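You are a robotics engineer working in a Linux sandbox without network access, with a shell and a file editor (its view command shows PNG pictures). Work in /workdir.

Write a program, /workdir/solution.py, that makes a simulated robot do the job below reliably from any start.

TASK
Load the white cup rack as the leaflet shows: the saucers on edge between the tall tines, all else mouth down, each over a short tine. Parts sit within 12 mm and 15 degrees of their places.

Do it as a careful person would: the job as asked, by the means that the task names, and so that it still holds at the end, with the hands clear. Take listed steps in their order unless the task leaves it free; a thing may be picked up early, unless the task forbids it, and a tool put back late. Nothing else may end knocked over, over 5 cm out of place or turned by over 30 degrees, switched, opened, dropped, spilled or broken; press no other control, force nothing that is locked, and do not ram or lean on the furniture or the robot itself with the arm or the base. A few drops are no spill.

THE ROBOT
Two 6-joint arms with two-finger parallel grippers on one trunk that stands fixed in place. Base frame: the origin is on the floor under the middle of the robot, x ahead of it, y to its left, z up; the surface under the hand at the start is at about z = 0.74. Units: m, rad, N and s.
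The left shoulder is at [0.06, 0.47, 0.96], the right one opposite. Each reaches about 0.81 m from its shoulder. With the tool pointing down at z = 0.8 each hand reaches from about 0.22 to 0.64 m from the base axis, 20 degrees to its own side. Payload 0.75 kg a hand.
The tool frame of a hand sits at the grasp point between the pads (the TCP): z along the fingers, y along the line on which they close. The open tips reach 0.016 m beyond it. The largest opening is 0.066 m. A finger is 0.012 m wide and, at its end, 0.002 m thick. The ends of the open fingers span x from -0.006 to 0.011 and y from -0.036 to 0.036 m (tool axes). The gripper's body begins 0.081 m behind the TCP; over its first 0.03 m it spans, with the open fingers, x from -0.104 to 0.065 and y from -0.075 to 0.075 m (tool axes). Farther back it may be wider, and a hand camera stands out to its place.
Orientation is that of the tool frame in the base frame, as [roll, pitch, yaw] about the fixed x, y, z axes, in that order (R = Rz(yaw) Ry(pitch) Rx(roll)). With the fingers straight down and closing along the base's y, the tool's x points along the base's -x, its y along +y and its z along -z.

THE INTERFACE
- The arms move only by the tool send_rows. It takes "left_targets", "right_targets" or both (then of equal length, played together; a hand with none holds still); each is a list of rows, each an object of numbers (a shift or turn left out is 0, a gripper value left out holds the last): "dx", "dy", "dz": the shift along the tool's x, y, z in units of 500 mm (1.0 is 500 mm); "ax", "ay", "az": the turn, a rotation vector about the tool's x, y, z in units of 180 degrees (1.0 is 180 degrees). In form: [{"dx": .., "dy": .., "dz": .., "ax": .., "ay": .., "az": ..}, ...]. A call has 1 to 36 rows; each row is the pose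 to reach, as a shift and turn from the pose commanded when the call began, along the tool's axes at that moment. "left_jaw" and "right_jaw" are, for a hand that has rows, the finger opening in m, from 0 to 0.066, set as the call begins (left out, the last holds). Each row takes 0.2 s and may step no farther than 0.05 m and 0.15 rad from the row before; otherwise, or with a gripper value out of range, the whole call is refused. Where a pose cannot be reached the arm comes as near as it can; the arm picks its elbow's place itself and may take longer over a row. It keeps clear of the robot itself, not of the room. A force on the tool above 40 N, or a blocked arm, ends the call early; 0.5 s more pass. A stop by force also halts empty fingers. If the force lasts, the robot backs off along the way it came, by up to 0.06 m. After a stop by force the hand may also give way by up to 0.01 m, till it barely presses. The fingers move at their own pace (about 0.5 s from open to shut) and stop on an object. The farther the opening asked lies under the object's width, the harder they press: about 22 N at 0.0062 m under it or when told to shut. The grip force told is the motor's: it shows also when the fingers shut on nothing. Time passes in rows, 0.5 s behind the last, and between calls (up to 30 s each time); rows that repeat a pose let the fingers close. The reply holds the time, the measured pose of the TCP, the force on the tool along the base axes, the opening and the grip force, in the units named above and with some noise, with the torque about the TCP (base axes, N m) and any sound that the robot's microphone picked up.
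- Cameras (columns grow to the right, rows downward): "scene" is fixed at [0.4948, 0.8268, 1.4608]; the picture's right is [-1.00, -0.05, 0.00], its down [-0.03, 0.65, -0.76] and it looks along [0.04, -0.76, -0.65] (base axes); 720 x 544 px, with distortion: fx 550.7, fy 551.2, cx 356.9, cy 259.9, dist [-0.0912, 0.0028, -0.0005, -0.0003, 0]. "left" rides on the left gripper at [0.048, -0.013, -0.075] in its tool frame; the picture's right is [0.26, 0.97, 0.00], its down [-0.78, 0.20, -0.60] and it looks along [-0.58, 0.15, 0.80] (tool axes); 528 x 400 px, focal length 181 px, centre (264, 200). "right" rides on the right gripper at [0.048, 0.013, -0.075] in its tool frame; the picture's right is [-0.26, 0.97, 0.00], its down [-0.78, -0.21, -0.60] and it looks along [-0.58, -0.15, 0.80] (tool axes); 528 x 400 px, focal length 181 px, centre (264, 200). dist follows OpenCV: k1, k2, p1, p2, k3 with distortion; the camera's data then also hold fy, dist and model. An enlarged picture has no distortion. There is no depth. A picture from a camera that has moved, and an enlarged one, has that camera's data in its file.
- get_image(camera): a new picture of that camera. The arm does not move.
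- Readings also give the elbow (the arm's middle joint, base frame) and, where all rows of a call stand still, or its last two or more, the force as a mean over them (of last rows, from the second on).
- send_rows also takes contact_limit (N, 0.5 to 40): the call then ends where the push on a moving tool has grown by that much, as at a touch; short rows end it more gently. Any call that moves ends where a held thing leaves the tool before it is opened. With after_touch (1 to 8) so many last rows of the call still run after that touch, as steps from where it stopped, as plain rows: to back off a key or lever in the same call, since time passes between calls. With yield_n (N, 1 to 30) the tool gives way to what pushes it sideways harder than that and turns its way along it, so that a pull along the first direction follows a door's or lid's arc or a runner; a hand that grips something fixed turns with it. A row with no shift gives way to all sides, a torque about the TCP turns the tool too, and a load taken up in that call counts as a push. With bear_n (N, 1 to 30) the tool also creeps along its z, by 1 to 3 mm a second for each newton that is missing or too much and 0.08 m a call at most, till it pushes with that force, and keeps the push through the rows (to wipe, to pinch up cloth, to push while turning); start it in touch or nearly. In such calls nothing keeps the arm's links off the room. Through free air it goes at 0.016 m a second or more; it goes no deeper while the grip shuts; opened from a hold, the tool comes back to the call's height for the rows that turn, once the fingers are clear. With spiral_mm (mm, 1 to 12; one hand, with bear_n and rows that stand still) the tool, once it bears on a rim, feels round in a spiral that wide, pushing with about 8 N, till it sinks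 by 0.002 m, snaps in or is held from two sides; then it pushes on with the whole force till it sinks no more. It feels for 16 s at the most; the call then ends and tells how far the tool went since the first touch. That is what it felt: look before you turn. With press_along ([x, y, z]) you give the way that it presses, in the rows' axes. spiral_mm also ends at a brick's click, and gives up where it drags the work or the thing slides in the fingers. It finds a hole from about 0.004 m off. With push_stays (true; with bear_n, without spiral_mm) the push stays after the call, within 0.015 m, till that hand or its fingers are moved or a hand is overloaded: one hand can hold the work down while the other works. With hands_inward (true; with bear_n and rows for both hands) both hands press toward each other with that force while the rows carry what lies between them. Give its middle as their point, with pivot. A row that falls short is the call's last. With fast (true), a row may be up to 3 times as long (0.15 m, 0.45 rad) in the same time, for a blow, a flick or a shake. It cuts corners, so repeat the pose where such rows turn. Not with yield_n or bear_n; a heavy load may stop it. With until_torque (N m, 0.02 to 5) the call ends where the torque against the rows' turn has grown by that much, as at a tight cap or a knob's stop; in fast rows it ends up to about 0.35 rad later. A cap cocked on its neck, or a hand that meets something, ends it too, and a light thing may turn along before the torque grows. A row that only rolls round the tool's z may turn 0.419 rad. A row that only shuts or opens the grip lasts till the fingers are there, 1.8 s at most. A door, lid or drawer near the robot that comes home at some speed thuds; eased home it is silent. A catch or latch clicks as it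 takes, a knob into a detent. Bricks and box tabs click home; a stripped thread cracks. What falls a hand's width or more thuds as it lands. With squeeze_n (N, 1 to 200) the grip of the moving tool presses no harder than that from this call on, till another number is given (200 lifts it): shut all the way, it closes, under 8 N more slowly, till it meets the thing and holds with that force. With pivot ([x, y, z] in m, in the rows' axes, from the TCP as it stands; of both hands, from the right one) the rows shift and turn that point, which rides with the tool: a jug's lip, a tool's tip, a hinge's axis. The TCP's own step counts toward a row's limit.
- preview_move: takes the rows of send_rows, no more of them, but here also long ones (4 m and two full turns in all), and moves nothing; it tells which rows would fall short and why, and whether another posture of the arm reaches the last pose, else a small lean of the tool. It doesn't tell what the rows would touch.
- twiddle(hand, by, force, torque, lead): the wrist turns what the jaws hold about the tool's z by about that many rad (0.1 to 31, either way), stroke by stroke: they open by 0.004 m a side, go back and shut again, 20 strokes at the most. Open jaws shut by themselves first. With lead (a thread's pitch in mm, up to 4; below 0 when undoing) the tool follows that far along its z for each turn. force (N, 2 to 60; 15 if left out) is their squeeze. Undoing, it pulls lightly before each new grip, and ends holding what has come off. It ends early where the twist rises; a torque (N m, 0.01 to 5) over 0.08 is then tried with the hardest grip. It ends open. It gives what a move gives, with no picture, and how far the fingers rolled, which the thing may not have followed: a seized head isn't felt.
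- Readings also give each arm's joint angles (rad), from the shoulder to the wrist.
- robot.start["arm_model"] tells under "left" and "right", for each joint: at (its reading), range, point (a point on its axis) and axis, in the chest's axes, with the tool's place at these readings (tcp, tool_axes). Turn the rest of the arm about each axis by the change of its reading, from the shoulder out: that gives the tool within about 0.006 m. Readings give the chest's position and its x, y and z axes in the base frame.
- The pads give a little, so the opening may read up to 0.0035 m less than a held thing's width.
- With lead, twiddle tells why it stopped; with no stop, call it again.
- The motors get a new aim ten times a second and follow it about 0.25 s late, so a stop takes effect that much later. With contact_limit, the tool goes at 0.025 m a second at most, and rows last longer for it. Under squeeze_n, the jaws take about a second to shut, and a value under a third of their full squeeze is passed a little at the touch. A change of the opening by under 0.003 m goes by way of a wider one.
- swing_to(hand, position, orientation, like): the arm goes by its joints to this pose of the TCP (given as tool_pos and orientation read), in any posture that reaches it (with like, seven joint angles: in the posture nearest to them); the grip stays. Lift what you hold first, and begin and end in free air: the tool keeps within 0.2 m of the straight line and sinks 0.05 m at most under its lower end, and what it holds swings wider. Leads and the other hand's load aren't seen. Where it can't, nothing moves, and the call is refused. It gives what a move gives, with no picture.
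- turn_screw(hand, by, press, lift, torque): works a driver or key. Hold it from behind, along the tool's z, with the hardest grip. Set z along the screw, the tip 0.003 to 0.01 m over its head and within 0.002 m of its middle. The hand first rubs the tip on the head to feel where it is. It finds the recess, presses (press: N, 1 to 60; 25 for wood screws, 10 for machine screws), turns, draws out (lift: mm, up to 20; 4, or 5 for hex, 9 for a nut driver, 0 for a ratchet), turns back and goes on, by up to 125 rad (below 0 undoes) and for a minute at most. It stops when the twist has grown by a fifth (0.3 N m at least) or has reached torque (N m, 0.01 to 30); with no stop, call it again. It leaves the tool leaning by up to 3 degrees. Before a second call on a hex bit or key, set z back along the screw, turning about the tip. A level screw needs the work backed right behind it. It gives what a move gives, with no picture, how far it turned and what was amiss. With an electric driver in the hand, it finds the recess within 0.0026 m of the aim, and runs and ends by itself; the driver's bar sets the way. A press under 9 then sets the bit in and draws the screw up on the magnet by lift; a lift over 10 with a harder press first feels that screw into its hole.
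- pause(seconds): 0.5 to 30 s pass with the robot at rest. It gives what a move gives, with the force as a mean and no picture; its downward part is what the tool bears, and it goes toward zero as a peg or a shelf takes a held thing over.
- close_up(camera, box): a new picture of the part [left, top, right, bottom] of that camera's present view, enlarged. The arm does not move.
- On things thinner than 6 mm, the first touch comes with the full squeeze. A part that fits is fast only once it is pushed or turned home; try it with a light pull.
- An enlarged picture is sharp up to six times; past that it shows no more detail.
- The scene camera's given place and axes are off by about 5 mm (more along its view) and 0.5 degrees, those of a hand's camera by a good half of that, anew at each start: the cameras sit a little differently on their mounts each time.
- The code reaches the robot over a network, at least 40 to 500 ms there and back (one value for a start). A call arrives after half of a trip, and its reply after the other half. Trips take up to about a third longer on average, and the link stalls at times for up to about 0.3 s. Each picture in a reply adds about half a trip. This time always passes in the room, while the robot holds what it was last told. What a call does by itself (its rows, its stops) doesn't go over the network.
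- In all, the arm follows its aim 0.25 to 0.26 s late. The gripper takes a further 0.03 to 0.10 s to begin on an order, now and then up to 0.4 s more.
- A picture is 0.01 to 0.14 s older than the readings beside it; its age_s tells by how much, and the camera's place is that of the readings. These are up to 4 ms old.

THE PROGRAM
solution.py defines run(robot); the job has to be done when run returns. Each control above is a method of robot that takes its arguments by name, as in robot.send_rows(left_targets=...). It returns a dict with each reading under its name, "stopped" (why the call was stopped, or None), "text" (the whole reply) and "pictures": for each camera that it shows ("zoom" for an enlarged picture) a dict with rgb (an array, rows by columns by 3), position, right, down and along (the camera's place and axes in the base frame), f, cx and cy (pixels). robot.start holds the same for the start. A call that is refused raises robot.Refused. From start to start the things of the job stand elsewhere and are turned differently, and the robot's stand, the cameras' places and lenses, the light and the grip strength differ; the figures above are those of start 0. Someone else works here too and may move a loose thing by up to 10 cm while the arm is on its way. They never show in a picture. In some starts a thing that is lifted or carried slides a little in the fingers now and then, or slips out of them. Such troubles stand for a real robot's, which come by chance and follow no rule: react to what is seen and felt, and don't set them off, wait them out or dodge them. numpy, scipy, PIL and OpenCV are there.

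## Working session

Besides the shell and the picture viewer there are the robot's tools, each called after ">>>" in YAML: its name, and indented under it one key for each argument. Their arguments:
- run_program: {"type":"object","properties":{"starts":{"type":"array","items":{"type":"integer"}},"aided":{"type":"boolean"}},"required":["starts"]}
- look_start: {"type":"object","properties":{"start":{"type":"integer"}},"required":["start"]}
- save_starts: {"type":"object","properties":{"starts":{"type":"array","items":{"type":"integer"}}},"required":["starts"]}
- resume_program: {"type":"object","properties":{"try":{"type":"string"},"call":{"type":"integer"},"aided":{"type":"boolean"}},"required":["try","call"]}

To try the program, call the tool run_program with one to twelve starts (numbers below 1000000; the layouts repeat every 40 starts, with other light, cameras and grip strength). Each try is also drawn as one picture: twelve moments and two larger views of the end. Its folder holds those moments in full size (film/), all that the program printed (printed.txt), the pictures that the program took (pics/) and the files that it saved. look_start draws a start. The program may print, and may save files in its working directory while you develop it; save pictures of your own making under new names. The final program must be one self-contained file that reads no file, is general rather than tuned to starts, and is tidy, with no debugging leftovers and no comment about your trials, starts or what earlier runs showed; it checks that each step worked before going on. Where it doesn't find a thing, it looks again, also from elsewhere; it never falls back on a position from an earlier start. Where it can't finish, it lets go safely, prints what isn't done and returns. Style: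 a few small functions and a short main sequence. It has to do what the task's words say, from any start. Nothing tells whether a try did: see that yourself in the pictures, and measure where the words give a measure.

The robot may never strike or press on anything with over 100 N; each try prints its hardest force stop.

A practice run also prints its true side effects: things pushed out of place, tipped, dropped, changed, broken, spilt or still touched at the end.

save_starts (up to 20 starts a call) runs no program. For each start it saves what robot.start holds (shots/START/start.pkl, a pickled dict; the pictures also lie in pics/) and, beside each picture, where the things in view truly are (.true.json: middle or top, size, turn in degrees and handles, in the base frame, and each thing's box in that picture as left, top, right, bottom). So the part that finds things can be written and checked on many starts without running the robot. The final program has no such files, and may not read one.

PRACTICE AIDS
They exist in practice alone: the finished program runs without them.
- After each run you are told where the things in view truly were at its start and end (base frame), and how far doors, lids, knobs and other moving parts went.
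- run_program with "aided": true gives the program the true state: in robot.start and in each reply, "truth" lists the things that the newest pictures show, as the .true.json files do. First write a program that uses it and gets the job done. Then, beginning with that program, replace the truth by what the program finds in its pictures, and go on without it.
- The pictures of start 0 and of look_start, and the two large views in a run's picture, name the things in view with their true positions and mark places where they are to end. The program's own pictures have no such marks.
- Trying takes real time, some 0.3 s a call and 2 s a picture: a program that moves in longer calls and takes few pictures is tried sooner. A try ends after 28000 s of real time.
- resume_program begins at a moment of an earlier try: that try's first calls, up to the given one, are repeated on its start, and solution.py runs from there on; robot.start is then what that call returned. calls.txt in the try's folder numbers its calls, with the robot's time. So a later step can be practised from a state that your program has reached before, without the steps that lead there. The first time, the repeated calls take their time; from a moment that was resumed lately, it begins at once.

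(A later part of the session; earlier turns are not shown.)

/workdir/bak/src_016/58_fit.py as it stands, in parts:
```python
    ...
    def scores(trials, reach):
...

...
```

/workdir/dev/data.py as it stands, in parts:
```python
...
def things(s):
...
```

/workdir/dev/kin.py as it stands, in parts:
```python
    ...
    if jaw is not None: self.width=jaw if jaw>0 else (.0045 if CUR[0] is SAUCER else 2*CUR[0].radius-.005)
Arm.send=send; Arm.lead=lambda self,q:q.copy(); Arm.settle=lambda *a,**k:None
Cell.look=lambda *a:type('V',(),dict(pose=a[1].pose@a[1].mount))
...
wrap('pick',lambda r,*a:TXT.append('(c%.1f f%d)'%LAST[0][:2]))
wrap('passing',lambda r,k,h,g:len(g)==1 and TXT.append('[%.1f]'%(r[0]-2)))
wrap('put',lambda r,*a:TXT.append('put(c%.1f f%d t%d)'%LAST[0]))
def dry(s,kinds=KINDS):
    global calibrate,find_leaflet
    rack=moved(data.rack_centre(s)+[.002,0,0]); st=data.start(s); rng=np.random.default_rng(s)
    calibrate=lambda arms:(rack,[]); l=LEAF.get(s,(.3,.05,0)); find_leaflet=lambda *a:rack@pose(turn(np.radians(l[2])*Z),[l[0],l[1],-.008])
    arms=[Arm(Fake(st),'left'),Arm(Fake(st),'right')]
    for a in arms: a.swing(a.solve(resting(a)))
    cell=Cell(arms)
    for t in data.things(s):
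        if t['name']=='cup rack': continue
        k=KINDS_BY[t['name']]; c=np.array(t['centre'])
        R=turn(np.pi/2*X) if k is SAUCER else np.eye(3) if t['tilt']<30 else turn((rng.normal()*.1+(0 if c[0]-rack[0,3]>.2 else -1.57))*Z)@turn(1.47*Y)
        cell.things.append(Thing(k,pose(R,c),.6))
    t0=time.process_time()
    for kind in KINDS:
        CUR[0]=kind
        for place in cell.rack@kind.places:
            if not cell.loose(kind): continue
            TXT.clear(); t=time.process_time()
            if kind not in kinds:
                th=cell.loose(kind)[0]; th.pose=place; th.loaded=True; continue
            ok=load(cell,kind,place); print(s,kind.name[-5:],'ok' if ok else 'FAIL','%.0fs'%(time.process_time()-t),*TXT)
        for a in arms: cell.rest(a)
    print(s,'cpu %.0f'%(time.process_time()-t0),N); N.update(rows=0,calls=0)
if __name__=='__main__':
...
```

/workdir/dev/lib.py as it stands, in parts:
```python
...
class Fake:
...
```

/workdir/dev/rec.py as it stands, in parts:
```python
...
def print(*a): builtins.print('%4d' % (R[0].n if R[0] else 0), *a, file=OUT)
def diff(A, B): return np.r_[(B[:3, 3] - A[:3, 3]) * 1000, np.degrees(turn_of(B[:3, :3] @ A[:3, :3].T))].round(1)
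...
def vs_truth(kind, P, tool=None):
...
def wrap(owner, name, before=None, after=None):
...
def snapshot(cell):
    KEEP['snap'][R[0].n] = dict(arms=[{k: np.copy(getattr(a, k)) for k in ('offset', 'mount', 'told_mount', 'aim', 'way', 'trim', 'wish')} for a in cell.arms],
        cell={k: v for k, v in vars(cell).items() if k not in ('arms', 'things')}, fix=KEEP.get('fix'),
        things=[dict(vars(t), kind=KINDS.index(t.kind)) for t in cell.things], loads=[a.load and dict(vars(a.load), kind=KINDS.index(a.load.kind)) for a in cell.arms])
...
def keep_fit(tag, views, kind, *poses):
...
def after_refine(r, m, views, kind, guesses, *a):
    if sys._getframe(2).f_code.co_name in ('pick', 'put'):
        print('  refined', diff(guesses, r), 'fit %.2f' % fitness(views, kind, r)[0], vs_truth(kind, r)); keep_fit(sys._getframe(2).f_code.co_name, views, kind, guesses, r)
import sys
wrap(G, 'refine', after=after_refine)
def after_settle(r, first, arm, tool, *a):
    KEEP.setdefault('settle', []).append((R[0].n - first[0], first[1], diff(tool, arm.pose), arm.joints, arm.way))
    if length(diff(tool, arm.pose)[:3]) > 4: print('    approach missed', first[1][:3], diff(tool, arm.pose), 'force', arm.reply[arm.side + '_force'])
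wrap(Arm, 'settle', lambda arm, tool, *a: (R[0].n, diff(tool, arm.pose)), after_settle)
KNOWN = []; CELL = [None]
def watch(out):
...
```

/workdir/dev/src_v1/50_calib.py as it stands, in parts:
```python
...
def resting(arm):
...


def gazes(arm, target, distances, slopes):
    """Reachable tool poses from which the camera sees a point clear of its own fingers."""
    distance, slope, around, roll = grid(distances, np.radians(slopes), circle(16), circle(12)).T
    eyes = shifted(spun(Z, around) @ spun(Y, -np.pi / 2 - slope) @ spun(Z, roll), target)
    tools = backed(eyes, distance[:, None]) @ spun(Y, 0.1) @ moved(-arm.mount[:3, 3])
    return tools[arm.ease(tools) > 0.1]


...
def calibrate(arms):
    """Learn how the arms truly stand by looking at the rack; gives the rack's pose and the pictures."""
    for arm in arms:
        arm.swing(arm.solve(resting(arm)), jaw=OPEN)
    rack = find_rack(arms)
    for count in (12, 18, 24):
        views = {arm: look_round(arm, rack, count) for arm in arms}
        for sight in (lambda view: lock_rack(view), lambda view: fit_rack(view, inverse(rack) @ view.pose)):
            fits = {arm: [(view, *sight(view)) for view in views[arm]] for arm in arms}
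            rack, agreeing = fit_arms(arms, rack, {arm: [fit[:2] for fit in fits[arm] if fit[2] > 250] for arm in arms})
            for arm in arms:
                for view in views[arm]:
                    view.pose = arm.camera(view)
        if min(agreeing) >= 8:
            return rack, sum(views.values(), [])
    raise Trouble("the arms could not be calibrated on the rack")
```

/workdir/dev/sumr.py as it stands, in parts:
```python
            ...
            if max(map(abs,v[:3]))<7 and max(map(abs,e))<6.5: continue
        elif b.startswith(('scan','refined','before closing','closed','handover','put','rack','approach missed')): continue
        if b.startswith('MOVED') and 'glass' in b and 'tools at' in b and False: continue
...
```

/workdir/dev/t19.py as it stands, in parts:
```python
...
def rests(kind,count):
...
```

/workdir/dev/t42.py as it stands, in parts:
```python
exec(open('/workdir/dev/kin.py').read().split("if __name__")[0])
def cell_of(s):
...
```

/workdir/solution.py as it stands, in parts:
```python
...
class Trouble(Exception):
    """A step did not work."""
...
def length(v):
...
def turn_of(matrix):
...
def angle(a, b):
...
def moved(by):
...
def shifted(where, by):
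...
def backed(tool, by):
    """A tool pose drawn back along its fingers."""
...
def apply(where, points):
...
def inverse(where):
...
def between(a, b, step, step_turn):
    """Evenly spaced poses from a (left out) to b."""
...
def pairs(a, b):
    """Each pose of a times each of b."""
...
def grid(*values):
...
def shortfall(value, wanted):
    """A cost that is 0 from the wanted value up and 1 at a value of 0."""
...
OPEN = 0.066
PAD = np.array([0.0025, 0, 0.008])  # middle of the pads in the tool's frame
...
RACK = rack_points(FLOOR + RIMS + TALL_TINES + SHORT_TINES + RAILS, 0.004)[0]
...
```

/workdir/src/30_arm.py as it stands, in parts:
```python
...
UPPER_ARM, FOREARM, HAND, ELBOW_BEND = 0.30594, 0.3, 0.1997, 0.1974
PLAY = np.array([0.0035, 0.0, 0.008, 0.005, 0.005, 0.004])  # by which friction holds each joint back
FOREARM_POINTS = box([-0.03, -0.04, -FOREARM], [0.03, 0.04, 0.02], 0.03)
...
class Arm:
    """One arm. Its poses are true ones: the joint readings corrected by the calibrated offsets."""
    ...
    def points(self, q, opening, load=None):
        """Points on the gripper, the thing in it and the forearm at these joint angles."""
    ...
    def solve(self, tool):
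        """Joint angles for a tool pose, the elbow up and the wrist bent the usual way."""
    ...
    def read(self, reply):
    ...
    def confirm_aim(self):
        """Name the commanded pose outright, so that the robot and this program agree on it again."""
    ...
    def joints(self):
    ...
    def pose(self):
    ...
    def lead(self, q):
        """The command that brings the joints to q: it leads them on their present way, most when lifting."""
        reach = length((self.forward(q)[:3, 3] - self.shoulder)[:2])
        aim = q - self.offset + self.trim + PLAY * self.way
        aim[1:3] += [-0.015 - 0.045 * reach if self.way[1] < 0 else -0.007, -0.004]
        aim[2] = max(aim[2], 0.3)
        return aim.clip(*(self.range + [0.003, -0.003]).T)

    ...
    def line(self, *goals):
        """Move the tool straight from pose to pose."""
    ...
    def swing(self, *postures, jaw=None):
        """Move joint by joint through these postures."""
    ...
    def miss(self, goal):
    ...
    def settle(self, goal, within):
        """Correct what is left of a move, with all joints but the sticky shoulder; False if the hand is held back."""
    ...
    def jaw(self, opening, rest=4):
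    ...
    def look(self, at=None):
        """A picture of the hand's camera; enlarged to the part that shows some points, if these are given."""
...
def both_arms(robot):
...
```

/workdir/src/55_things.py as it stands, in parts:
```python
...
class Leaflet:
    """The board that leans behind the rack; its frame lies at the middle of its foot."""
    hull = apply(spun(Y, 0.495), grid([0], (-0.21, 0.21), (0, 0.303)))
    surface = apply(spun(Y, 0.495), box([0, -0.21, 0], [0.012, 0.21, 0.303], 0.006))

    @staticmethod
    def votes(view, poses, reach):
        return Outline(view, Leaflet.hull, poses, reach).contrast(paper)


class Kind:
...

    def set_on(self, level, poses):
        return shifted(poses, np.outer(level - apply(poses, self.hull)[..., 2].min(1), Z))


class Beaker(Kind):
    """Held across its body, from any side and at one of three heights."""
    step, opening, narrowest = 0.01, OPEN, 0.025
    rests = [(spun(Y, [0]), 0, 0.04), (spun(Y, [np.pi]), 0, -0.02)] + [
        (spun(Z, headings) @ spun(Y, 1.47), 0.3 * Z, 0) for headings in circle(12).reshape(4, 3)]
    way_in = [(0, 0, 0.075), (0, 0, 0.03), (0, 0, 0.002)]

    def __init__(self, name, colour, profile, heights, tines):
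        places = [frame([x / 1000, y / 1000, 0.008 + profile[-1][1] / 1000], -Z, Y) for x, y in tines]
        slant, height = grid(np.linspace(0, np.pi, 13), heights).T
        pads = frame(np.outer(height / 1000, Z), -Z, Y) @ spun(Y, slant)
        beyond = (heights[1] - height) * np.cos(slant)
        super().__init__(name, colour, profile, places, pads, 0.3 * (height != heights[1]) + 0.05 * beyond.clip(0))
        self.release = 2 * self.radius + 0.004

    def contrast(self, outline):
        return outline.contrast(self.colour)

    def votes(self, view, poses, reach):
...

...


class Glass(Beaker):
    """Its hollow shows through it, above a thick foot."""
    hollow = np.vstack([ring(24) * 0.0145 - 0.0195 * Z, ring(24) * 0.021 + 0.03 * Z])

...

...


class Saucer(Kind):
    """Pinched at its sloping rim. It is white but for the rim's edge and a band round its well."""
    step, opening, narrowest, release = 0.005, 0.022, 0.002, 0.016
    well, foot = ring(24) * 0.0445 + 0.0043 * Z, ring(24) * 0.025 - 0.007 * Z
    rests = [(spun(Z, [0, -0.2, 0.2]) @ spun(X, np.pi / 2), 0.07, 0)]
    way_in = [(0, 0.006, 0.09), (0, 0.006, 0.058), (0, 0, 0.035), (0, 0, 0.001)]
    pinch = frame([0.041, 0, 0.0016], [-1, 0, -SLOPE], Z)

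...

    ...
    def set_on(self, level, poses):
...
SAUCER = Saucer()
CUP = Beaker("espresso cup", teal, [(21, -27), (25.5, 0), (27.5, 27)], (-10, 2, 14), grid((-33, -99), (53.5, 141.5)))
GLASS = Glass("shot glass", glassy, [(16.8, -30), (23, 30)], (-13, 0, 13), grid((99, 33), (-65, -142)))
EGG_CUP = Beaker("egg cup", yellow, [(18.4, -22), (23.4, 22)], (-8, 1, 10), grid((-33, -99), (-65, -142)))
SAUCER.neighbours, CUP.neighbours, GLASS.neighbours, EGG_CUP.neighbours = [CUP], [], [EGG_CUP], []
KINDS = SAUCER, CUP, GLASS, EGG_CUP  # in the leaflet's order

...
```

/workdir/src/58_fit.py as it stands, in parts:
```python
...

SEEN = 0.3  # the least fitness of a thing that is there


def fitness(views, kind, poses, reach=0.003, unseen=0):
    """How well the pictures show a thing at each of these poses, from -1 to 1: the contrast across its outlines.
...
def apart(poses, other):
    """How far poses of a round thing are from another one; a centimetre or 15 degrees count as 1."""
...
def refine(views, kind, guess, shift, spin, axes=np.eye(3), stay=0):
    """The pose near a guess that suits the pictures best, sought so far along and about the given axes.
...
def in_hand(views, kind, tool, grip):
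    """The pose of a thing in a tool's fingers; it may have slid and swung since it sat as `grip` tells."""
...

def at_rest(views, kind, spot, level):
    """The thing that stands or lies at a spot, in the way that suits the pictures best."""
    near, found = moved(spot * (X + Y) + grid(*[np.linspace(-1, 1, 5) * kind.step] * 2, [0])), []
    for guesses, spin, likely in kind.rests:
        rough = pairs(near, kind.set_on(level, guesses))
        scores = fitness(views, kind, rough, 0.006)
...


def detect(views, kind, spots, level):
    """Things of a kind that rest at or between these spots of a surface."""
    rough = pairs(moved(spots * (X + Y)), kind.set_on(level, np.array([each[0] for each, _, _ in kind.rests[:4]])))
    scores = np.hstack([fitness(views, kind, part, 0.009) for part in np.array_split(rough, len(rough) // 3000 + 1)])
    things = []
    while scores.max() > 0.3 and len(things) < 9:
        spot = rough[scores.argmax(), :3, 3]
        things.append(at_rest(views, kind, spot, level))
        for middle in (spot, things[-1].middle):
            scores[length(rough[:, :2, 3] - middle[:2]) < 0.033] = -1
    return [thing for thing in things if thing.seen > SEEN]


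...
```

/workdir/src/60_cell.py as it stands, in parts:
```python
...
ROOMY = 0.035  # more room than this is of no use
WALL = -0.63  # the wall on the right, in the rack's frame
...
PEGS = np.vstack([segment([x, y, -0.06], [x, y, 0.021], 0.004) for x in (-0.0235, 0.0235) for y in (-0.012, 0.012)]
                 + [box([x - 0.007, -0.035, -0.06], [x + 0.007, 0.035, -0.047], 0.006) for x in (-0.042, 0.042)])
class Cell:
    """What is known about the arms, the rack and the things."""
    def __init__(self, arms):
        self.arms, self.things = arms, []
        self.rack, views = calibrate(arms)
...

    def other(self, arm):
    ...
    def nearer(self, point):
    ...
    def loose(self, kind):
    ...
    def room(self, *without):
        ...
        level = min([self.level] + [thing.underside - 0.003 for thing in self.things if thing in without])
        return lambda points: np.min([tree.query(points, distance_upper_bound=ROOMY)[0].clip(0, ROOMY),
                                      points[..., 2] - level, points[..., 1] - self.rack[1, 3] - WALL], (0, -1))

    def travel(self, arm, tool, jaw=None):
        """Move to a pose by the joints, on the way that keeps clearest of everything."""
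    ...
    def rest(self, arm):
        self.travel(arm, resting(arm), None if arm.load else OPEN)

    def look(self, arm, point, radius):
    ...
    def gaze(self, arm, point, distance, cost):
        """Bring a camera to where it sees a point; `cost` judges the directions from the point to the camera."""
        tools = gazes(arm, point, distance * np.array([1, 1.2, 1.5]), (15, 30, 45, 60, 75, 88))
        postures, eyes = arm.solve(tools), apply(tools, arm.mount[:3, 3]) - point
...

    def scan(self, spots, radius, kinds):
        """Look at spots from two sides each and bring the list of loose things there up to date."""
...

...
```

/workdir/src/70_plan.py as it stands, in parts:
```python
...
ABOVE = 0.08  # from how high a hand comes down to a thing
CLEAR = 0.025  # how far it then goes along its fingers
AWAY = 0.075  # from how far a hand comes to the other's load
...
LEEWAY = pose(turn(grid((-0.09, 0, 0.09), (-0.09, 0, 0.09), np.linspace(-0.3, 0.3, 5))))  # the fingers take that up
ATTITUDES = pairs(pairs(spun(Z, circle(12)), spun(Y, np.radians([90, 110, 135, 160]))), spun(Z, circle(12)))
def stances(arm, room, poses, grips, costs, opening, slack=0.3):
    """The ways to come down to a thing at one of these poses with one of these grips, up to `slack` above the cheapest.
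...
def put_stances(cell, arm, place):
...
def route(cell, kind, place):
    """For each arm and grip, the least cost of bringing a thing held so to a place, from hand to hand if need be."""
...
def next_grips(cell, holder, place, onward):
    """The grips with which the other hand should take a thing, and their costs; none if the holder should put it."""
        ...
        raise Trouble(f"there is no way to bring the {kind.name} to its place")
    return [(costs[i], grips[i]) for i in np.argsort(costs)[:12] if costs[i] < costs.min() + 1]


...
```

View /workdir/pics/v.png

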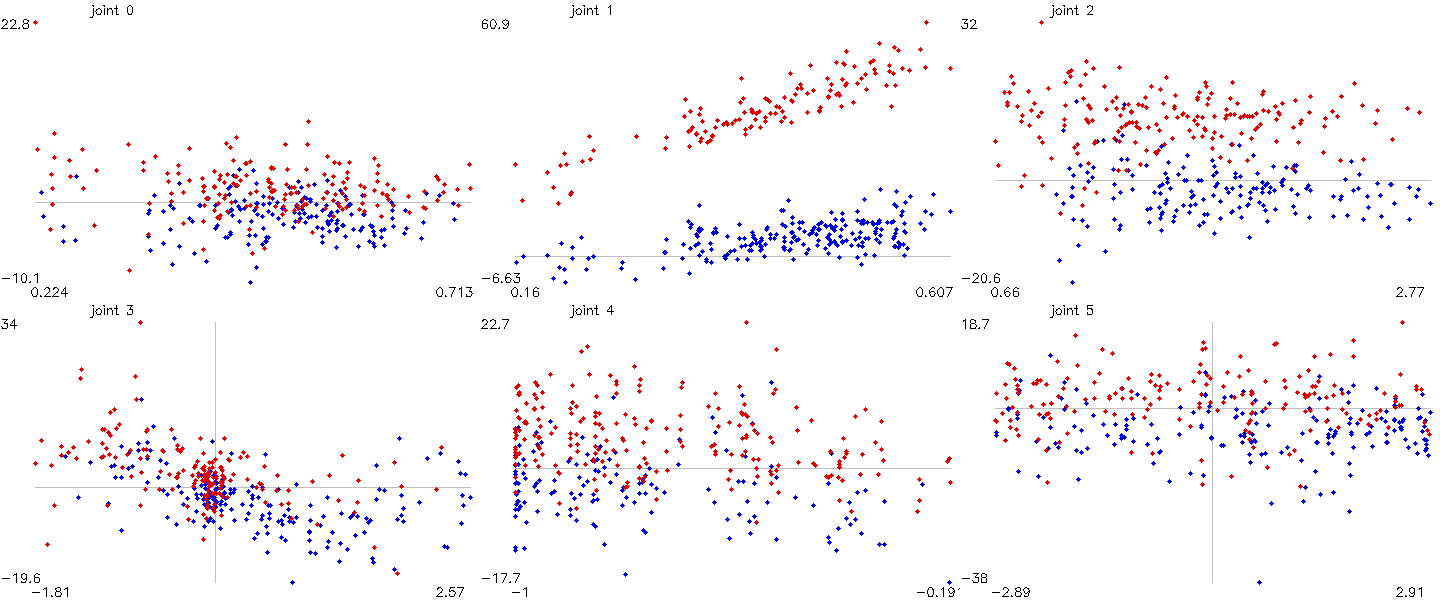

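```bash
cd /workdir; export OMP_NUM_THREADS=1 OPENBLAS_NUM_THREADS=1; python3 - <<'E'
def edit(p,*pairs):
    s=open(p).read()
    for a,b in pairs:
        assert a in s,(p,a)
        s=s.replace(a,b)
    open(p,'w').write(s)
edit('src/30_arm.py',("[0.0035, 0.0, 0.008, 0.005, 0.005, 0.004]","[0.002, 0.0, 0.0075, 0.003, 0.004, 0.003]"),
 ("[-0.015 - 0.045 * reach if self.way[1] < 0 else -0.007, -0.004]","[-0.009 - 0.06 * reach if self.way[1] < 0 else -0.006, -0.005]"))
edit('src/50_calib.py',("""        arm.swing(arm.solve(resting(arm)), jaw=OPEN)
""","""        arm.swing(arm.solve(resting(arm)), jaw=OPEN)
        arm.confirm_aim()
"""))
edit('src/55_things.py',
 ("    step, opening, narrowest = 0.01, OPEN, 0.025","    step, opening, narrowest, seen = 0.01, OPEN, 0.025, 0.3"),
 ("    step, opening, narrowest, release = 0.005, 0.022, 0.002, 0.016","    step, opening, narrowest, release, seen = 0.005, 0.022, 0.002, 0.016, 0.3"),
 ("""    hollow = np.vstack""","""    seen = 0.42
    hollow = np.vstack"""),
 ("way_in = [(0, 0.006, 0.09), (0, 0.006, 0.058), (0, 0, 0.035), (0, 0, 0.001)]",
  "way_in = [(0, 0.006, 0.09), (0, 0.006, 0.058), (0, -0.002, 0.046), (0, -0.002, 0.025), (0, 0, 0.001)]"),
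 ("way_in = [(0, 0, 0.075), (0, 0, 0.03), (0, 0, 0.002)]","way_in = [(0, 0, 0.075), (0, 0, 0.03), (0, 0, 0.001)]"),
 ('''    @staticmethod
    def seated(grips):
        """Poses in the tool's frame as the fingers set them: in their middle''','''    def well_held(self, width, grip):
        return abs(width - 2 * np.interp(apply(inverse(grip), PAD)[2], self.heights, self.radii) - 0.001) < 0.006

    @staticmethod
    def seated(grips):
        """Poses in the tool's frame as the fingers set them: in their middle'''),
 ('''    @staticmethod
    def seated(grips):
        """Poses in the tool's frame as the fingers set them: the rim''','''    def well_held(self, width, grip):
        return 0.003 < width < 0.0053  # on the foot the fingers stay farther apart

    @staticmethod
    def seated(grips):
        """Poses in the tool's frame as the fingers set them: the rim'''),
 ("SAUCER.neighbours, CUP.neighbours, GLASS.neighbours, EGG_CUP.neighbours = [CUP], [], [EGG_CUP], []\n","NEIGHBOURS = {SAUCER: [CUP], GLASS: [EGG_CUP]}\n"))
edit('src/58_fit.py',("SEEN = 0.3  # the least fitness of a thing that is there\n\n\n",""),("thing.seen > SEEN","thing.seen > kind.seen"))
edit('src/50_calib.py',("def gazes(arm, target, distances, slopes):","def gazes(arm, target, distances, slopes):"))
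edit('src/60_cell.py',
 ("RAISE =","BENCH = np.array([0.21, 0.795])  # the front and the top of the robot's own stand\nRAISE ="),
 ("""        return lambda points: np.min([tree.query(points, distance_upper_bound=ROOMY)[0].clip(0, ROOMY),
                                      points[..., 2] - level, points[..., 1] - self.rack[1, 3] - WALL], (0, -1))
""","""        return lambda points: np.min([tree.query(points, distance_upper_bound=ROOMY)[0].clip(0, ROOMY),
                                      points[..., 2] - level, points[..., 1] - self.rack[1, 3] - WALL,
                                      (points[..., ::2] - BENCH).max(-1)], (0, -1))
"""),
 ("(15, 30, 45, 60, 75, 88)","(3, 15, 30, 45, 60, 75, 88)"))
s=open('src/60_cell.py').read(); a=s.index('    def scan(')
s=s[:a]+'''    def look_twice(self, spot, radius):
        """Two pictures of a spot, one from above and one from a little aside."""
        arm = self.nearer(spot)
        self.rest(self.other(arm))
        self.gaze(arm, spot, 0.15 + radius, lambda way: 3 * np.abs(angle(way, Z) - 0.35))
        first = self.look(arm, spot, radius)
        before = first.pose[:3, 3] - spot
        self.gaze(arm, spot, 0.15 + radius, lambda way: 4 * np.abs(angle(way, before) - 0.6) + 2 * angle(way, Z))
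        return [first, self.look(arm, spot, radius)]

    def scan(self, spots, radius, kinds):
        """Look at spots and bring the list of loose things round them up to date; gives the pictures."""
        views = [view for spot in spots for view in self.look_twice(spot, radius)]
        for kind in kinds:
            area = grid(*(np.arange(each.min() - radius, each.max() + radius, kind.step) for each in spots.T[:2]), [0])
            area = area[length(area[:, None, :2] - spots[:, :2]).min(1) < radius]
            area[:, 2] = self.level + 0.011 * (np.abs(apply(inverse(self.rack), area)[:, :2]) < RACK[:, :2].max(0)).all(1)
            for thing in self.loose(kind):
                if fitness(views, kind, thing.pose, 0.006, unseen=1) < 0.3:
                    self.things.remove(thing)
            for thing in detect(views, kind, area):
                self.note(thing)
            extra = sum(thing.kind is kind for thing in self.things) - len(kind.places)
            for thing in sorted(self.loose(kind), key=lambda thing: thing.seen)[:max(extra, 0)]:
                self.things.remove(thing)
        return views

    def note(self, thing):
        """Add a thing that was seen, unless it is a picture on the leaflet or a worse sight of a known one."""
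        ahead, aside, _ = apply(inverse(self.leaflet), thing.middle)
        same = [other for other in self.things if length(other.middle - thing.middle) < 0.032]
        if (ahead < 0 or abs(aside) > 0.21) and all(thing.seen > min(other.seen, thing.kind.seen + 0.08)
                                                    and not other.loaded for other in same):
            self.things = [other for other in self.things if other not in same] + [thing]
            thing.loaded = any(sits_at(thing, place) for place in self.rack @ thing.kind.places)

    def take_away(self, thing):
        """A thing has been lifted; the stand's pegs stay where a saucer was."""
        self.things.remove(thing)
        if thing.kind is SAUCER and apply(inverse(self.rack), thing.middle)[1] > RACK[:, 1].max():
            self.fixed = np.vstack([self.fixed, thing.middle + PEGS])

    def filled(self, place):
        return any(thing.loaded and sits_at(thing, place) for thing in self.things)


def sits_at(thing, place):
    return length(thing.middle - place[:3, 3]) < 0.01 and angle(thing.pose[:3, 2], place[:3, 2]) < 0.22
'''
s=s.replace('''        self.travel(arm, resting(arm), None if arm.load else OPEN)
''','''        if length(arm.miss(resting(arm))) > 0.02 or arm.astray:
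            self.travel(arm, resting(arm), None if arm.load else OPEN)
        if arm.astray:
            arm.confirm_aim()
''')
open('src/60_cell.py','w').write(s)
edit('src/58_fit.py',("def at_rest(views, kind, spot, level):","def at_rest(views, kind, spot):"),
 ("    near, found = moved(spot * (X + Y) + grid(*[np.linspace(-1, 1, 5) * kind.step] * 2, [0])), []","    near, found = moved(spot + grid(*[np.linspace(-1, 1, 5) * kind.step] * 2, [0])), []"),
 ("pairs(near, kind.set_on(level, guesses))","pairs(near, kind.set_down(guesses))"),
 ("def detect(views, kind, spots, level):","def detect(views, kind, spots):"),
 ("    rough = pairs(moved(spots * (X + Y)), kind.set_on(level, np.array([each[0] for each, _, _ in kind.rests[:4]])))\n","    rough = pairs(moved(spots), kind.set_down(np.array([each[0] for each, _, _ in kind.rests[:4]])))\n"),
 ("        spot = rough[scores.argmax(), :3, 3]\n        things.append(at_rest(views, kind, spot, level))","        spot = spots[scores.argmax() * len(spots) // len(rough)]\n        things.append(at_rest(views, kind, spot))"))
edit('src/55_things.py',("""    def set_on(self, level, poses):
        return shifted(poses, np.outer(level - apply(poses, self.hull)[..., 2].min(1), Z))
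""",'''    def set_down(self, poses):
        """These poses, raised till the thing rests on the plane z = 0."""
        return shifted(poses, np.outer(-apply(poses, self.hull)[..., 2].min(1), Z))
'''),("""    def set_on(self, level, poses):
        return super().set_on(level + 0.005, poses)  # the stand holds it off the mat
""","""    def set_down(self, poses):
        return shifted(super().set_down(poses), 0.005 * Z)  # the stand holds it off the mat
"""))
s=open('src/70_plan.py').read(); a=s.index('    return [(costs[i], grips[i]) for i')
s=s[:a]+'''    return [(costs[i], grips[i]) for i in np.argsort(costs)[:60] if costs[i] < costs.min() + 2]


def meeting_poses(cell):
    """Tool poses low over the rack, in which a hand may offer a thing."""
    spots = apply(cell.rack, grid((-0.08, -0.02, 0.04), (-0.12, -0.06, 0, 0.06, 0.12), (0.15, 0.19, 0.24)))
    return pairs(moved(spots), ATTITUDES)


def meeting(cell, holder, tools, options, spare):
    """The best of these poses of the holder and of these grips of the taker, or None.

    The hands keep `spare` metres from everything else, and their joints keep off their limits accordingly."""
    thing, taker = holder.load, cell.other(holder)
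    ease = holder.ease(tools, backed(tools, AWAY))
    tools, ease = tools[ease > 4 * spare], ease[ease > 4 * spare]
    if not len(tools) or not options:
        return None
    costs = (2 * shortfall(ease, 0.35) + 0.2 * np.abs(holder.solve(tools) - holder.joints).sum(1)
             + 8 * length(tools[:, :3, 3] - apply(cell.rack, [-0.03, 0, 0.05])))
    takes = pairs(tools @ thing.grip, [grip for _, grip in options])
    ease = taker.ease(takes, backed(takes, AWAY))
    costs = (np.add.outer(costs, [cost for cost, _ in options]).ravel() + 2 * shortfall(ease, 0.35)
             + 0.1 * np.abs(taker.solve(takes)[:, 3:] - [0, 1, 0]).sum(1) + 99 * (ease < 4 * spare))
    room = cell.room(*cell.arms)
    for best in np.argsort(costs)[:min(1500, (costs < 99).sum())]:
        tool, take = tools[best // len(options)], takes[best]
        if all(room(arm.points(arm.solve(np.array([each, backed(each, AWAY)])), OPEN, arm.load)[:, ::3]).min() > spare
               for arm, each in ((holder, tool), (taker, take))):
            return tool, options[best % len(options)][1]
    return None
'''
open('src/70_plan.py','w').write(s)
E
cat > src/80_moves.py <<'E'

# ---------------------------------------------------------------- picking, handing over and putting

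def approach(arm, *tools, within=0.002):
    arm.line(*tools)
    if not arm.settle(tools[-1], within):
        raise Trouble(f"something is in the {arm.side} hand's way")


def short_of(thing, grip):
    """The tool's pose on its way to a grip when the fingertips are a centimetre short of the thing."""
    return backed(thing.pose @ grip, 0.026 - apply(inverse(grip), thing.kind.hull)[:, 2].min())


def over(thing, grip):
    """The tool's pose on its way down to a grip when the fingertips are a centimetre above the thing."""
    near, top = backed(thing.pose @ grip, CLEAR), apply(thing.pose, thing.kind.hull)[:, 2].max()
    return shifted(near, max(0, top + 0.01 - apply(near, 0.016 * Z)[2]) * Z)


def holds(arm, kind):
    return kind.narrowest < arm.width < kind.release


def close_on(arm, thing):
    """Shut the fingers on a thing and make sure by their opening that they have it as planned."""
    arm.jaw(0, 6)
    grip = thing.kind.seated(inverse(arm.pose) @ thing.pose)
    if not thing.kind.well_held(arm.width, grip):
        raise Trouble(f"the {arm.side} hand did not get a good hold of the {thing.kind.name}")
    arm.load, thing.grip = thing, grip


def check_grip(cell, holder):
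    """See how a thing sits in the fingers, with the hand's own camera and, from the side, with the other one."""
    thing, (_, closing, fingers) = holder.load, holder.pose[:3, :3].T
    middle = apply(holder.pose, thing.grip[:3, 3])
    cell.gaze(cell.other(holder), middle, 0.22, lambda way: 5 * (0.7 - np.abs(way @ closing)).clip(0)
              + 4 * (angle(way, fingers) - 2).clip(0) + 3 * np.abs(angle(way, Z) - 1.2))
    if not holds(holder, thing.kind):
        raise Trouble(f"the {thing.kind.name} has left the {holder.side} hand")
    views = [cell.look(arm, middle, thing.kind.radius + 0.035) for arm in cell.arms]
    thing.pose = in_hand(views, thing.kind, holder.pose, thing.grip)
    thing.grip = inverse(holder.pose) @ thing.pose
    return views


def pick_stances(cell, thing, onward):
    """The ways to pick a thing up: with the fingers square to it or, where that is cramped, a little askew."""
    kind, arm = thing.kind, cell.nearer(thing.middle)
    room, askew = cell.room(*cell.arms, thing), shifted(LEEWAY @ pose(thing.pose[:3, :3]), thing.middle)
    ways = stances(arm, room, thing.pose, kind.grips, onward[arm], kind.opening)
    if not ways or ways[0][0] > onward[arm][ways[0][2]] + 3:
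        ways += stances(arm, room, askew, kind.grips, onward[arm] + 1, kind.opening)
    return sorted(ways, key=lambda way: way[0])


def pick(cell, thing, onward):
    """Look closely at a thing and lift it."""
    kind = thing.kind
    views = cell.scan(thing.middle[None], 0.11, [kind, *NEIGHBOURS.get(kind, [])])
    thing = min(cell.loose(kind), key=lambda each: length(each.middle - thing.middle) - 0.1 * each.seen, default=None)
    if thing is None or fitness(views, kind, thing.pose) < kind.seen:
        raise Trouble(f"the {kind.name} is not where it was")
    ways, arm = pick_stances(cell, thing, onward), cell.nearer(thing.middle)
    if not ways:
        thing.seen -= 0.2
        raise Trouble(f"the {kind.name} cannot be reached")
    grip = inverse(thing.pose) @ ways[0][1]
    cell.rest(cell.other(arm))
    cell.travel(arm, shifted(over(thing, grip), 0.03 * Z), kind.opening)
    for _ in range(3):
        approach(arm, over(thing, grip), within=0.004)
        view, before = cell.look(arm, thing.middle, kind.radius + 0.035), thing.middle
        thing.pose = refine(views + [view] if kind is SAUCER else [view], kind, thing.pose,
                            [0.006, 0.006, 0.003 * (kind is SAUCER)], 0.1 * Z, stay=0.03)
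        if fitness([view], kind, thing.pose, unseen=0.5) < 0.27:
            raise Trouble(f"the {kind.name} has been moved")
        if length(thing.middle - before) < 0.003:
            break
    approach(arm, backed(thing.pose @ grip, CLEAR), thing.pose @ grip)
    close_on(arm, thing)
    cell.take_away(thing)
    arm.line(shifted(arm.pose, (ABOVE + 0.015 * (kind is SAUCER)) * Z))


def hand_over(cell, holder, place, onward):
    """Offer a thing to the other hand, which takes it unless it has slid so that it has to be offered anew."""
    thing, taker, options = holder.load, cell.other(holder), next_grips(cell, holder, place, onward)
    offer = (meeting(cell, holder, meeting_poses(cell), options[:12], 0.025)
             or meeting(cell, holder, meeting_poses(cell), options[::3], 0.018))
    if not offer:
        raise Trouble("the hands cannot meet")
    cell.rest(taker)
    cell.travel(holder, offer[0])
    check_grip(cell, holder)
    offer = meeting(cell, holder, holder.pose[None], next_grips(cell, holder, place, onward), 0.012)
    if offer:
        grip, way_out = offer[1], backed(short_of(thing, inverse(thing.grip)), 0.02)
        cell.travel(taker, backed(short_of(thing, grip), 0.025), thing.kind.opening)
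        approach(taker, short_of(thing, grip), within=0.003)
        approach(taker, thing.pose @ grip)
        close_on(taker, thing)
        holder.load = None
        holder.jaw(thing.kind.opening)
        holder.line(way_out)
        cell.rest(holder)


def let_go(cell, arm):
    """Open the fingers a little and take them out of the way."""
    thing, tool = arm.load, arm.pose
    arm.load, thing.pose = None, tool @ thing.grip
    cell.things.append(thing)
    arm.jaw(min(arm.width + 0.013, OPEN))
    arm.line(backed(tool, CLEAR), shifted(backed(tool, CLEAR), 0.055 * Z))


def verify(views, thing, place):
    """Note where the pictures show a thing that should be at a place, and whether it is."""
    ends = np.array([refine(views, thing.kind, place, *size, stay=0.05) for size in ((0.004, 0.06), (0.016, 0.25))])
    seen = fitness(views, thing.kind, ends, unseen=0.3)
    thing.pose, thing.seen = ends[np.argmax(seen - 0.05 * apart(ends, place))], seen.max()
    thing.loaded = sits_at(thing, place) and thing.seen > 0.17


def put(cell, arm, place):
    """Lower the thing in a hand to a place and let go, unless it has slid so that it has to change hands again."""
    thing, kind = arm.load, arm.load.kind
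    cell.rest(cell.other(arm))
    cell.travel(arm, shifted(put_stances(cell, arm, place)[0][1], np.add(kind.way_in[0], 0.01 * Z)))
    check_grip(cell, arm)
    tools = [tool for _, tool, _ in put_stances(cell, arm, place)]
    turns = [length(turn_of(tool[:3, :3] @ arm.pose[:3, :3].T)) for tool in tools]
    if min(turns, default=1) < 0.3:
        for shift in kind.way_in:
            approach(arm, shifted(tools[np.argmin(turns)], shift), within=[0.0015, 0.0015, 0.003])
        let_go(cell, arm)
        verify([cell.look(each, thing.middle, kind.radius + 0.04) for each in cell.arms], thing, place)
        if not thing.loaded:
            verify(cell.look_twice(place[:3, 3], 0.09), thing, place)
        if not thing.loaded:
            raise Trouble(f"the {kind.name} is not at its place")


def set_aside(cell, arm):
    """Set the thing in a hand down on a free bit of the mat."""
    thing, kind = arm.load, arm.load.kind
    spots = apply(cell.rack, grid((-0.12, -0.04, 0.04, 0.12), arm.sign * np.array([0.27, 0.33, 0.39]), [0.002]))
    poses, room = pairs(moved(spots), kind.set_down(np.array([each[0] for each, _, _ in kind.rests]))), cell.room(arm)
    poses = poses[room(apply(shifted(poses, 0.02 * Z), kind.surface)) > 0.012]
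    ways = put_stances(cell, arm, poses) if len(poses) else []
    if not ways:
        raise Trouble(f"there is no room to set the {kind.name} down")
    cell.travel(arm, shifted(ways[0][1], ABOVE * Z))
    approach(arm, ways[0][1])
    let_go(cell, arm)
E
cat > src/90_main.py <<'E'

# ---------------------------------------------------------------- the job

USUAL = {SAUCER: [(0.09, 0.33)], CUP: [(-0.07, 0.33)],  # where to look first, in the rack's frame
         GLASS: [(-0.06, -0.4), (0.16, -0.42), (0.2, -0.2)], EGG_CUP: [(-0.08, -0.33)]}
EVERYWHERE = grid((-0.07, 0.15), (0.45, 0.22, 0, -0.22, -0.45))


def survey(cell, kind):
    """Look for loose things of a kind: where they usually are and where one fell, else all over the table."""
    def scan(spots):
        cell.scan(apply(cell.rack, np.c_[spots, [0.03] * len(spots)]), 0.18, [kind, *NEIGHBOURS.get(kind, [])])

    scan(USUAL[kind])
    if cell.fallen:
        scan(cell.fallen)
    for spot in EVERYWHERE:
        if not cell.loose(kind):
            scan([spot])
    if not cell.loose(kind):
        raise Trouble(f"no {kind.name} is to be seen")


def recover(cell):
    """After a trouble: forget loads that are gone, and bring the hands back into free air."""
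    for arm in cell.arms:
        arm.jaw(0 if arm.load else min(arm.width + 0.012, OPEN))
        if arm.load and not holds(arm, arm.load.kind):
            arm.load, cell.fallen = None, [apply(inverse(cell.rack), arm.pose[:3, 3])[:2]]
    for arm in sorted(cell.arms, key=lambda arm: arm.load is not None):
        room = cell.room(arm)
        ways = [between(arm.pose, out, 0.02, 1) for out in (shifted(arm.pose, 0.07 * Z), backed(arm.pose, 0.07))]
        ways = [way for way in ways if arm.ease(*way) > -0.1]
        if ways and room(arm.points(arm.joints, arm.width, arm.load)) < 0.02:
            arm.line(max(ways, key=lambda way: room(arm.points(arm.solve(way), arm.width, arm.load)).sum())[-1])
        if not arm.load:
            cell.rest(arm)
        elif arm.astray:
            arm.confirm_aim()


def easiest(cell, kind, onward):
    """The loose thing that is seen best and costs least to bring to its place."""
    def cost(thing):
        ways = pick_stances(cell, thing, onward)
        return (ways[0][0] if ways else 99) + 30 * shortfall(thing.seen, kind.seen + 0.2)
    return min(cell.loose(kind), key=cost)


def advance(cell, kind, place):
    """Take the next step toward having a thing of a kind at a place."""
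    holder, onward = next((arm for arm in cell.arms if arm.load), None), route(cell, kind, place)
    if not holder:
        pick(cell, easiest(cell, kind, onward), onward)
    elif holder.load.kind is not kind:
        set_aside(cell, holder)
    elif next_grips(cell, holder, place, onward):
        hand_over(cell, holder, place, onward)
    else:
        put(cell, holder, place)


def load(cell, kind, place):
    """Bring a thing of a kind to a place in the rack, in several attempts if need be."""
    for attempt in range(7):
        try:
            if attempt:
                recover(cell)
            if not any(arm.load for arm in cell.arms) and (attempt or not cell.loose(kind)):
                survey(cell, kind)
            for _ in range(8):
                if cell.filled(place):
                    return
                advance(cell, kind, place)
        except Trouble as trouble:
            print(trouble)


def inspect(cell):
    """Look whether all that was put into the rack is still at its place."""
    for kind in KINDS:
        places = cell.rack @ kind.places
        views = cell.look_twice(places[:, :3, 3].mean(0), 0.12)
        for thing, place in product(cell.things, places):
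            if thing.loaded and sits_at(thing, place):
                verify(views, thing, place)


def missing(cell):
    return [(kind, place) for kind in KINDS for place in cell.rack @ kind.places if not cell.filled(place)]


def clear_hands(cell):
    recover(cell)
    for arm in cell.arms:
        if arm.load:
            set_aside(cell, arm)
        cell.rest(arm)


def run(robot):
    try:
        cell = Cell(both_arms(robot))
    except Trouble as trouble:
        return print(f"not done: the rack is not loaded, as {trouble}")
    for _ in range(2):
        for kind, place in missing(cell):
            load(cell, kind, place)
        try:
            clear_hands(cell)
            inspect(cell)
            clear_hands(cell)
        except Trouble as trouble:
            print(trouble)
        if not missing(cell):
            break
    for kind, _ in missing(cell):
        print(f"not done: a place for one {kind.name} is not filled")
E
sed -i 's/self.arms, self.things = arms, \[\]/self.arms, self.things, self.fallen = arms, [], []/' src/60_cell.py
python3 - <<'E'
p='/workdir/dev/rec.py'; s=open(p).read()
s=s.replace("('aim', 'way'","('aim', 'way'").replace("'trim', 'wish')","'trim', 'wish', 'astray')")
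s=s.replace("    if sys._getframe(2).f_code.co_name in ('pick', 'put'):","    if sys._getframe(2).f_code.co_name == 'pick':")
s=s.replace("import sys\n","""import sys
def after_verify(r, m, views, t, place):
    print('  verified' if t.loaded else '  NOT THERE', t.kind.name[-5:], diff(place, t.pose), 'fit %.2f' % t.seen, vs_truth(t.kind, t.pose)); keep_fit('verify', views, t.kind, place, t.pose)
wrap(G, 'verify', after=after_verify)
wrap(G, 'inspect', lambda cell: (snapshot(cell), print('==== inspect t %.0f' % R[0].t)))
wrap(G, 'let_go', lambda cell, arm: print('  letting go', vs_truth(arm.load.kind, arm.pose @ arm.load.grip)))
""")
s=s.replace("""    if length(diff(tool, arm.pose)[:3]) > 4: print('    approach missed', first[1][:3], diff(tool, arm.pose), 'force', arm.reply[arm.side + '_force'])""","""    if length(diff(tool, arm.pose)[:3]) > 4.5: print('    approach missed', first[1][:3], diff(tool, arm.pose), 'force', arm.reply[arm.side + '_force'], 'q2 %.2f' % arm.joints[2])""")
open(p,'w').write(s)
p='/workdir/dev/kin.py'; s=open(p).read()
s=s.replace("Arm.settle=lambda *a,**k:None","Arm.settle=lambda *a,**k:True; Arm.confirm_aim=lambda s:None; in_hand=lambda v,k,T,g:T@g; Beaker.well_held=Saucer.well_held=lambda *a:True")
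s=s.replace("arms=[Arm(Fake(st),'left'),Arm(Fake(st),'right')]","arms=both_arms(Fake(st))").replace("ok=load(cell,kind,place);","load(cell,kind,place); ok=cell.filled(place);")
s=s.replace("wrap('passing',lambda r,k,h,g:len(g)==1 and TXT.append('[%.1f]'%(r[0]-2)))","wrap('meeting',lambda r,*a:r is None and TXT.append('NOMEET%s'%a[-1]))")
s=s.replace("    print(s,'cpu","    inspect(cell); clear_hands(cell)\n    print(s,'cpu")
open(p,'w').write(s)
p='/workdir/dev/sumr.py'; s=open(p).read()
s=s.replace("'rack','approach missed')","'rack','verified','letting go')")
open(p,'w').write(s)
E
cat > dev/mk.sh <<'E'
#!/bin/bash
# usage: mk.sh experiment.py  -> solution.py = src modules + recorder + experiment
cd /workdir; cat src/[1-9]*.py dev/rec.py "$@" > solution.py; python3 -m py_compile solution.py && wc -l solution.py
E
python3 dev/kin.py 24 > /tmp/k24 2>&1 & python3 dev/kin.py 2 >/tmp/k2 2>&1; wait; cat /tmp/k24 /tmp/k2 | cut -c1-200
```

```text
24 aucer ok 2s l0@19 (c5.6 f12) r30@73 put(c3.0 f10 t61)
24 aucer ok 2s l15@32 (c14.5 f13) r0@50 l45@33 put(c9.2 f3 t59)
24 aucer ok 1s l30@32 (c2.4 f17) put(c1.6 f10 t61)
24 aucer ok 1s l30@32 (c1.5 f19) put(c0.8 f14 t46)
24 o cup ok 8s l0/2@0 (c3.2 f15) r135/-9@66 put(c0.9 f13 t45)
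24 o cup ok 14s l0/1@0 (c5.0 f13) r165/2@75 l0/1@74 r89/1@35 l165/-9@79 put(c0.2 f12 t15)
24 o cup ok 6s l0/1@0 (c4.0 f23) r149/-9@79 put(c1.7 f10 t30)
24 o cup ok 14s l0/1@0 (c6.1 f23) r89/-10@24 l180/-10@69 put(c2.1 f7 t0)
24 glass ok 13s r0/13@0 (c8.3 f12) l89/12@45 r119/-12@93 put(c2.1 f17 t60)
24 glass ok 7s r14/12@14 (c11.8 f34) l74/0@28 r149/-12@78 put(c3.7 f7 t30)
24 glass ok 10s r59/-13@59 (c8.8 f11) l180/-13@50 r89/0@45 l0/13@69 r135/0@69 put(c0.7 f19 t45)
24 g cup ok 9s r0/0@0 (c4.4 f17) l135/-7@64 put(c2.1 f9 t45)
24 g cup ok 7s r0/10@0 (c6.4 f27) l90/0@24 r165/-8@79 put(c0.2 f15 t15)
24 g cup ok 9s r0/10@0 (c6.2 f27) l90/-8@24 r180/-7@69 put(c0.8 f16 t0)
24 g cup ok 10s r0/10@0 (c8.2 f25) l89/0@44 r180/-7@69 put(c2.8 f6 t0)
24 cpu 114 {'rows': 6316, 'calls': 485}
2 aucer ok 3s l0@19 (c2.7 f12) r15@55 put(c0.4 f17 t32)
2 aucer ok 2s l0@19 (c2.7 f12) r15@55 put(c0.4 f14 t32)
2 aucer ok 2s l15@32 (c3.7 f14) r30@28 put(c0.8 f14 t46)
2 aucer ok 1s l30@32 (c2.6 f19) put(c1.8 f10 t61)
2 o cup ok 11s l0/1@0 (c2.1 f15) r165/2@74 put(c0.1 f13 t15)
2 o cup ok 7s l0/1@0 (c3.0 f16) r149/-10@79 put(c0.6 f10 t30)
2 o cup ok 7s l0/1@0 (c2.1 f23) r180/2@90 put(c0.1 f17 t0)
2 o cup ok 7s l0/2@0 (c3.7 f23) r165/-9@96 put(c1.5 f8 t15)
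2 glass ok 10s r129/-12@45 (c3.5 f12) put(c0.9 f13 t50)
2 glass ok 9s r0/13@0 (c6.1 f35) l89/0@52 r165/-12@75 put(c0.1 f12 t15)
2 glass ok 9s r0/13@0 (c6.0 f35) l90/0@46 r165/-13@24 put(c0.1 f21 t15)
2 glass ok 9s r0/13@0 (c5.0 f35) l89/-12@46 r180/-13@61 put(c0.0 f12 t0)
2 g cup ok 14s r0/10@0 (c5.4 f23) l89/0@44 r180/-8@61 put(c0.0 f17 t0)
2 g cup ok 11s r0/10@0 (c6.3 f16) l89/1@44 r180/-8@61 put(c0.9 f9 t0)
2 g cup ok 10s r0/10@0 (c5.4 f27) l90/-8@46 r180/-8@61 put(c0.0 f17 t0)
2 g cup ok 10s r0/10@0 (c6.7 f27) l89/0@46 r165/-7@24 put(c0.5 f10 t15)
2 cpu 124 {'rows': 5826, 'calls': 454}
```

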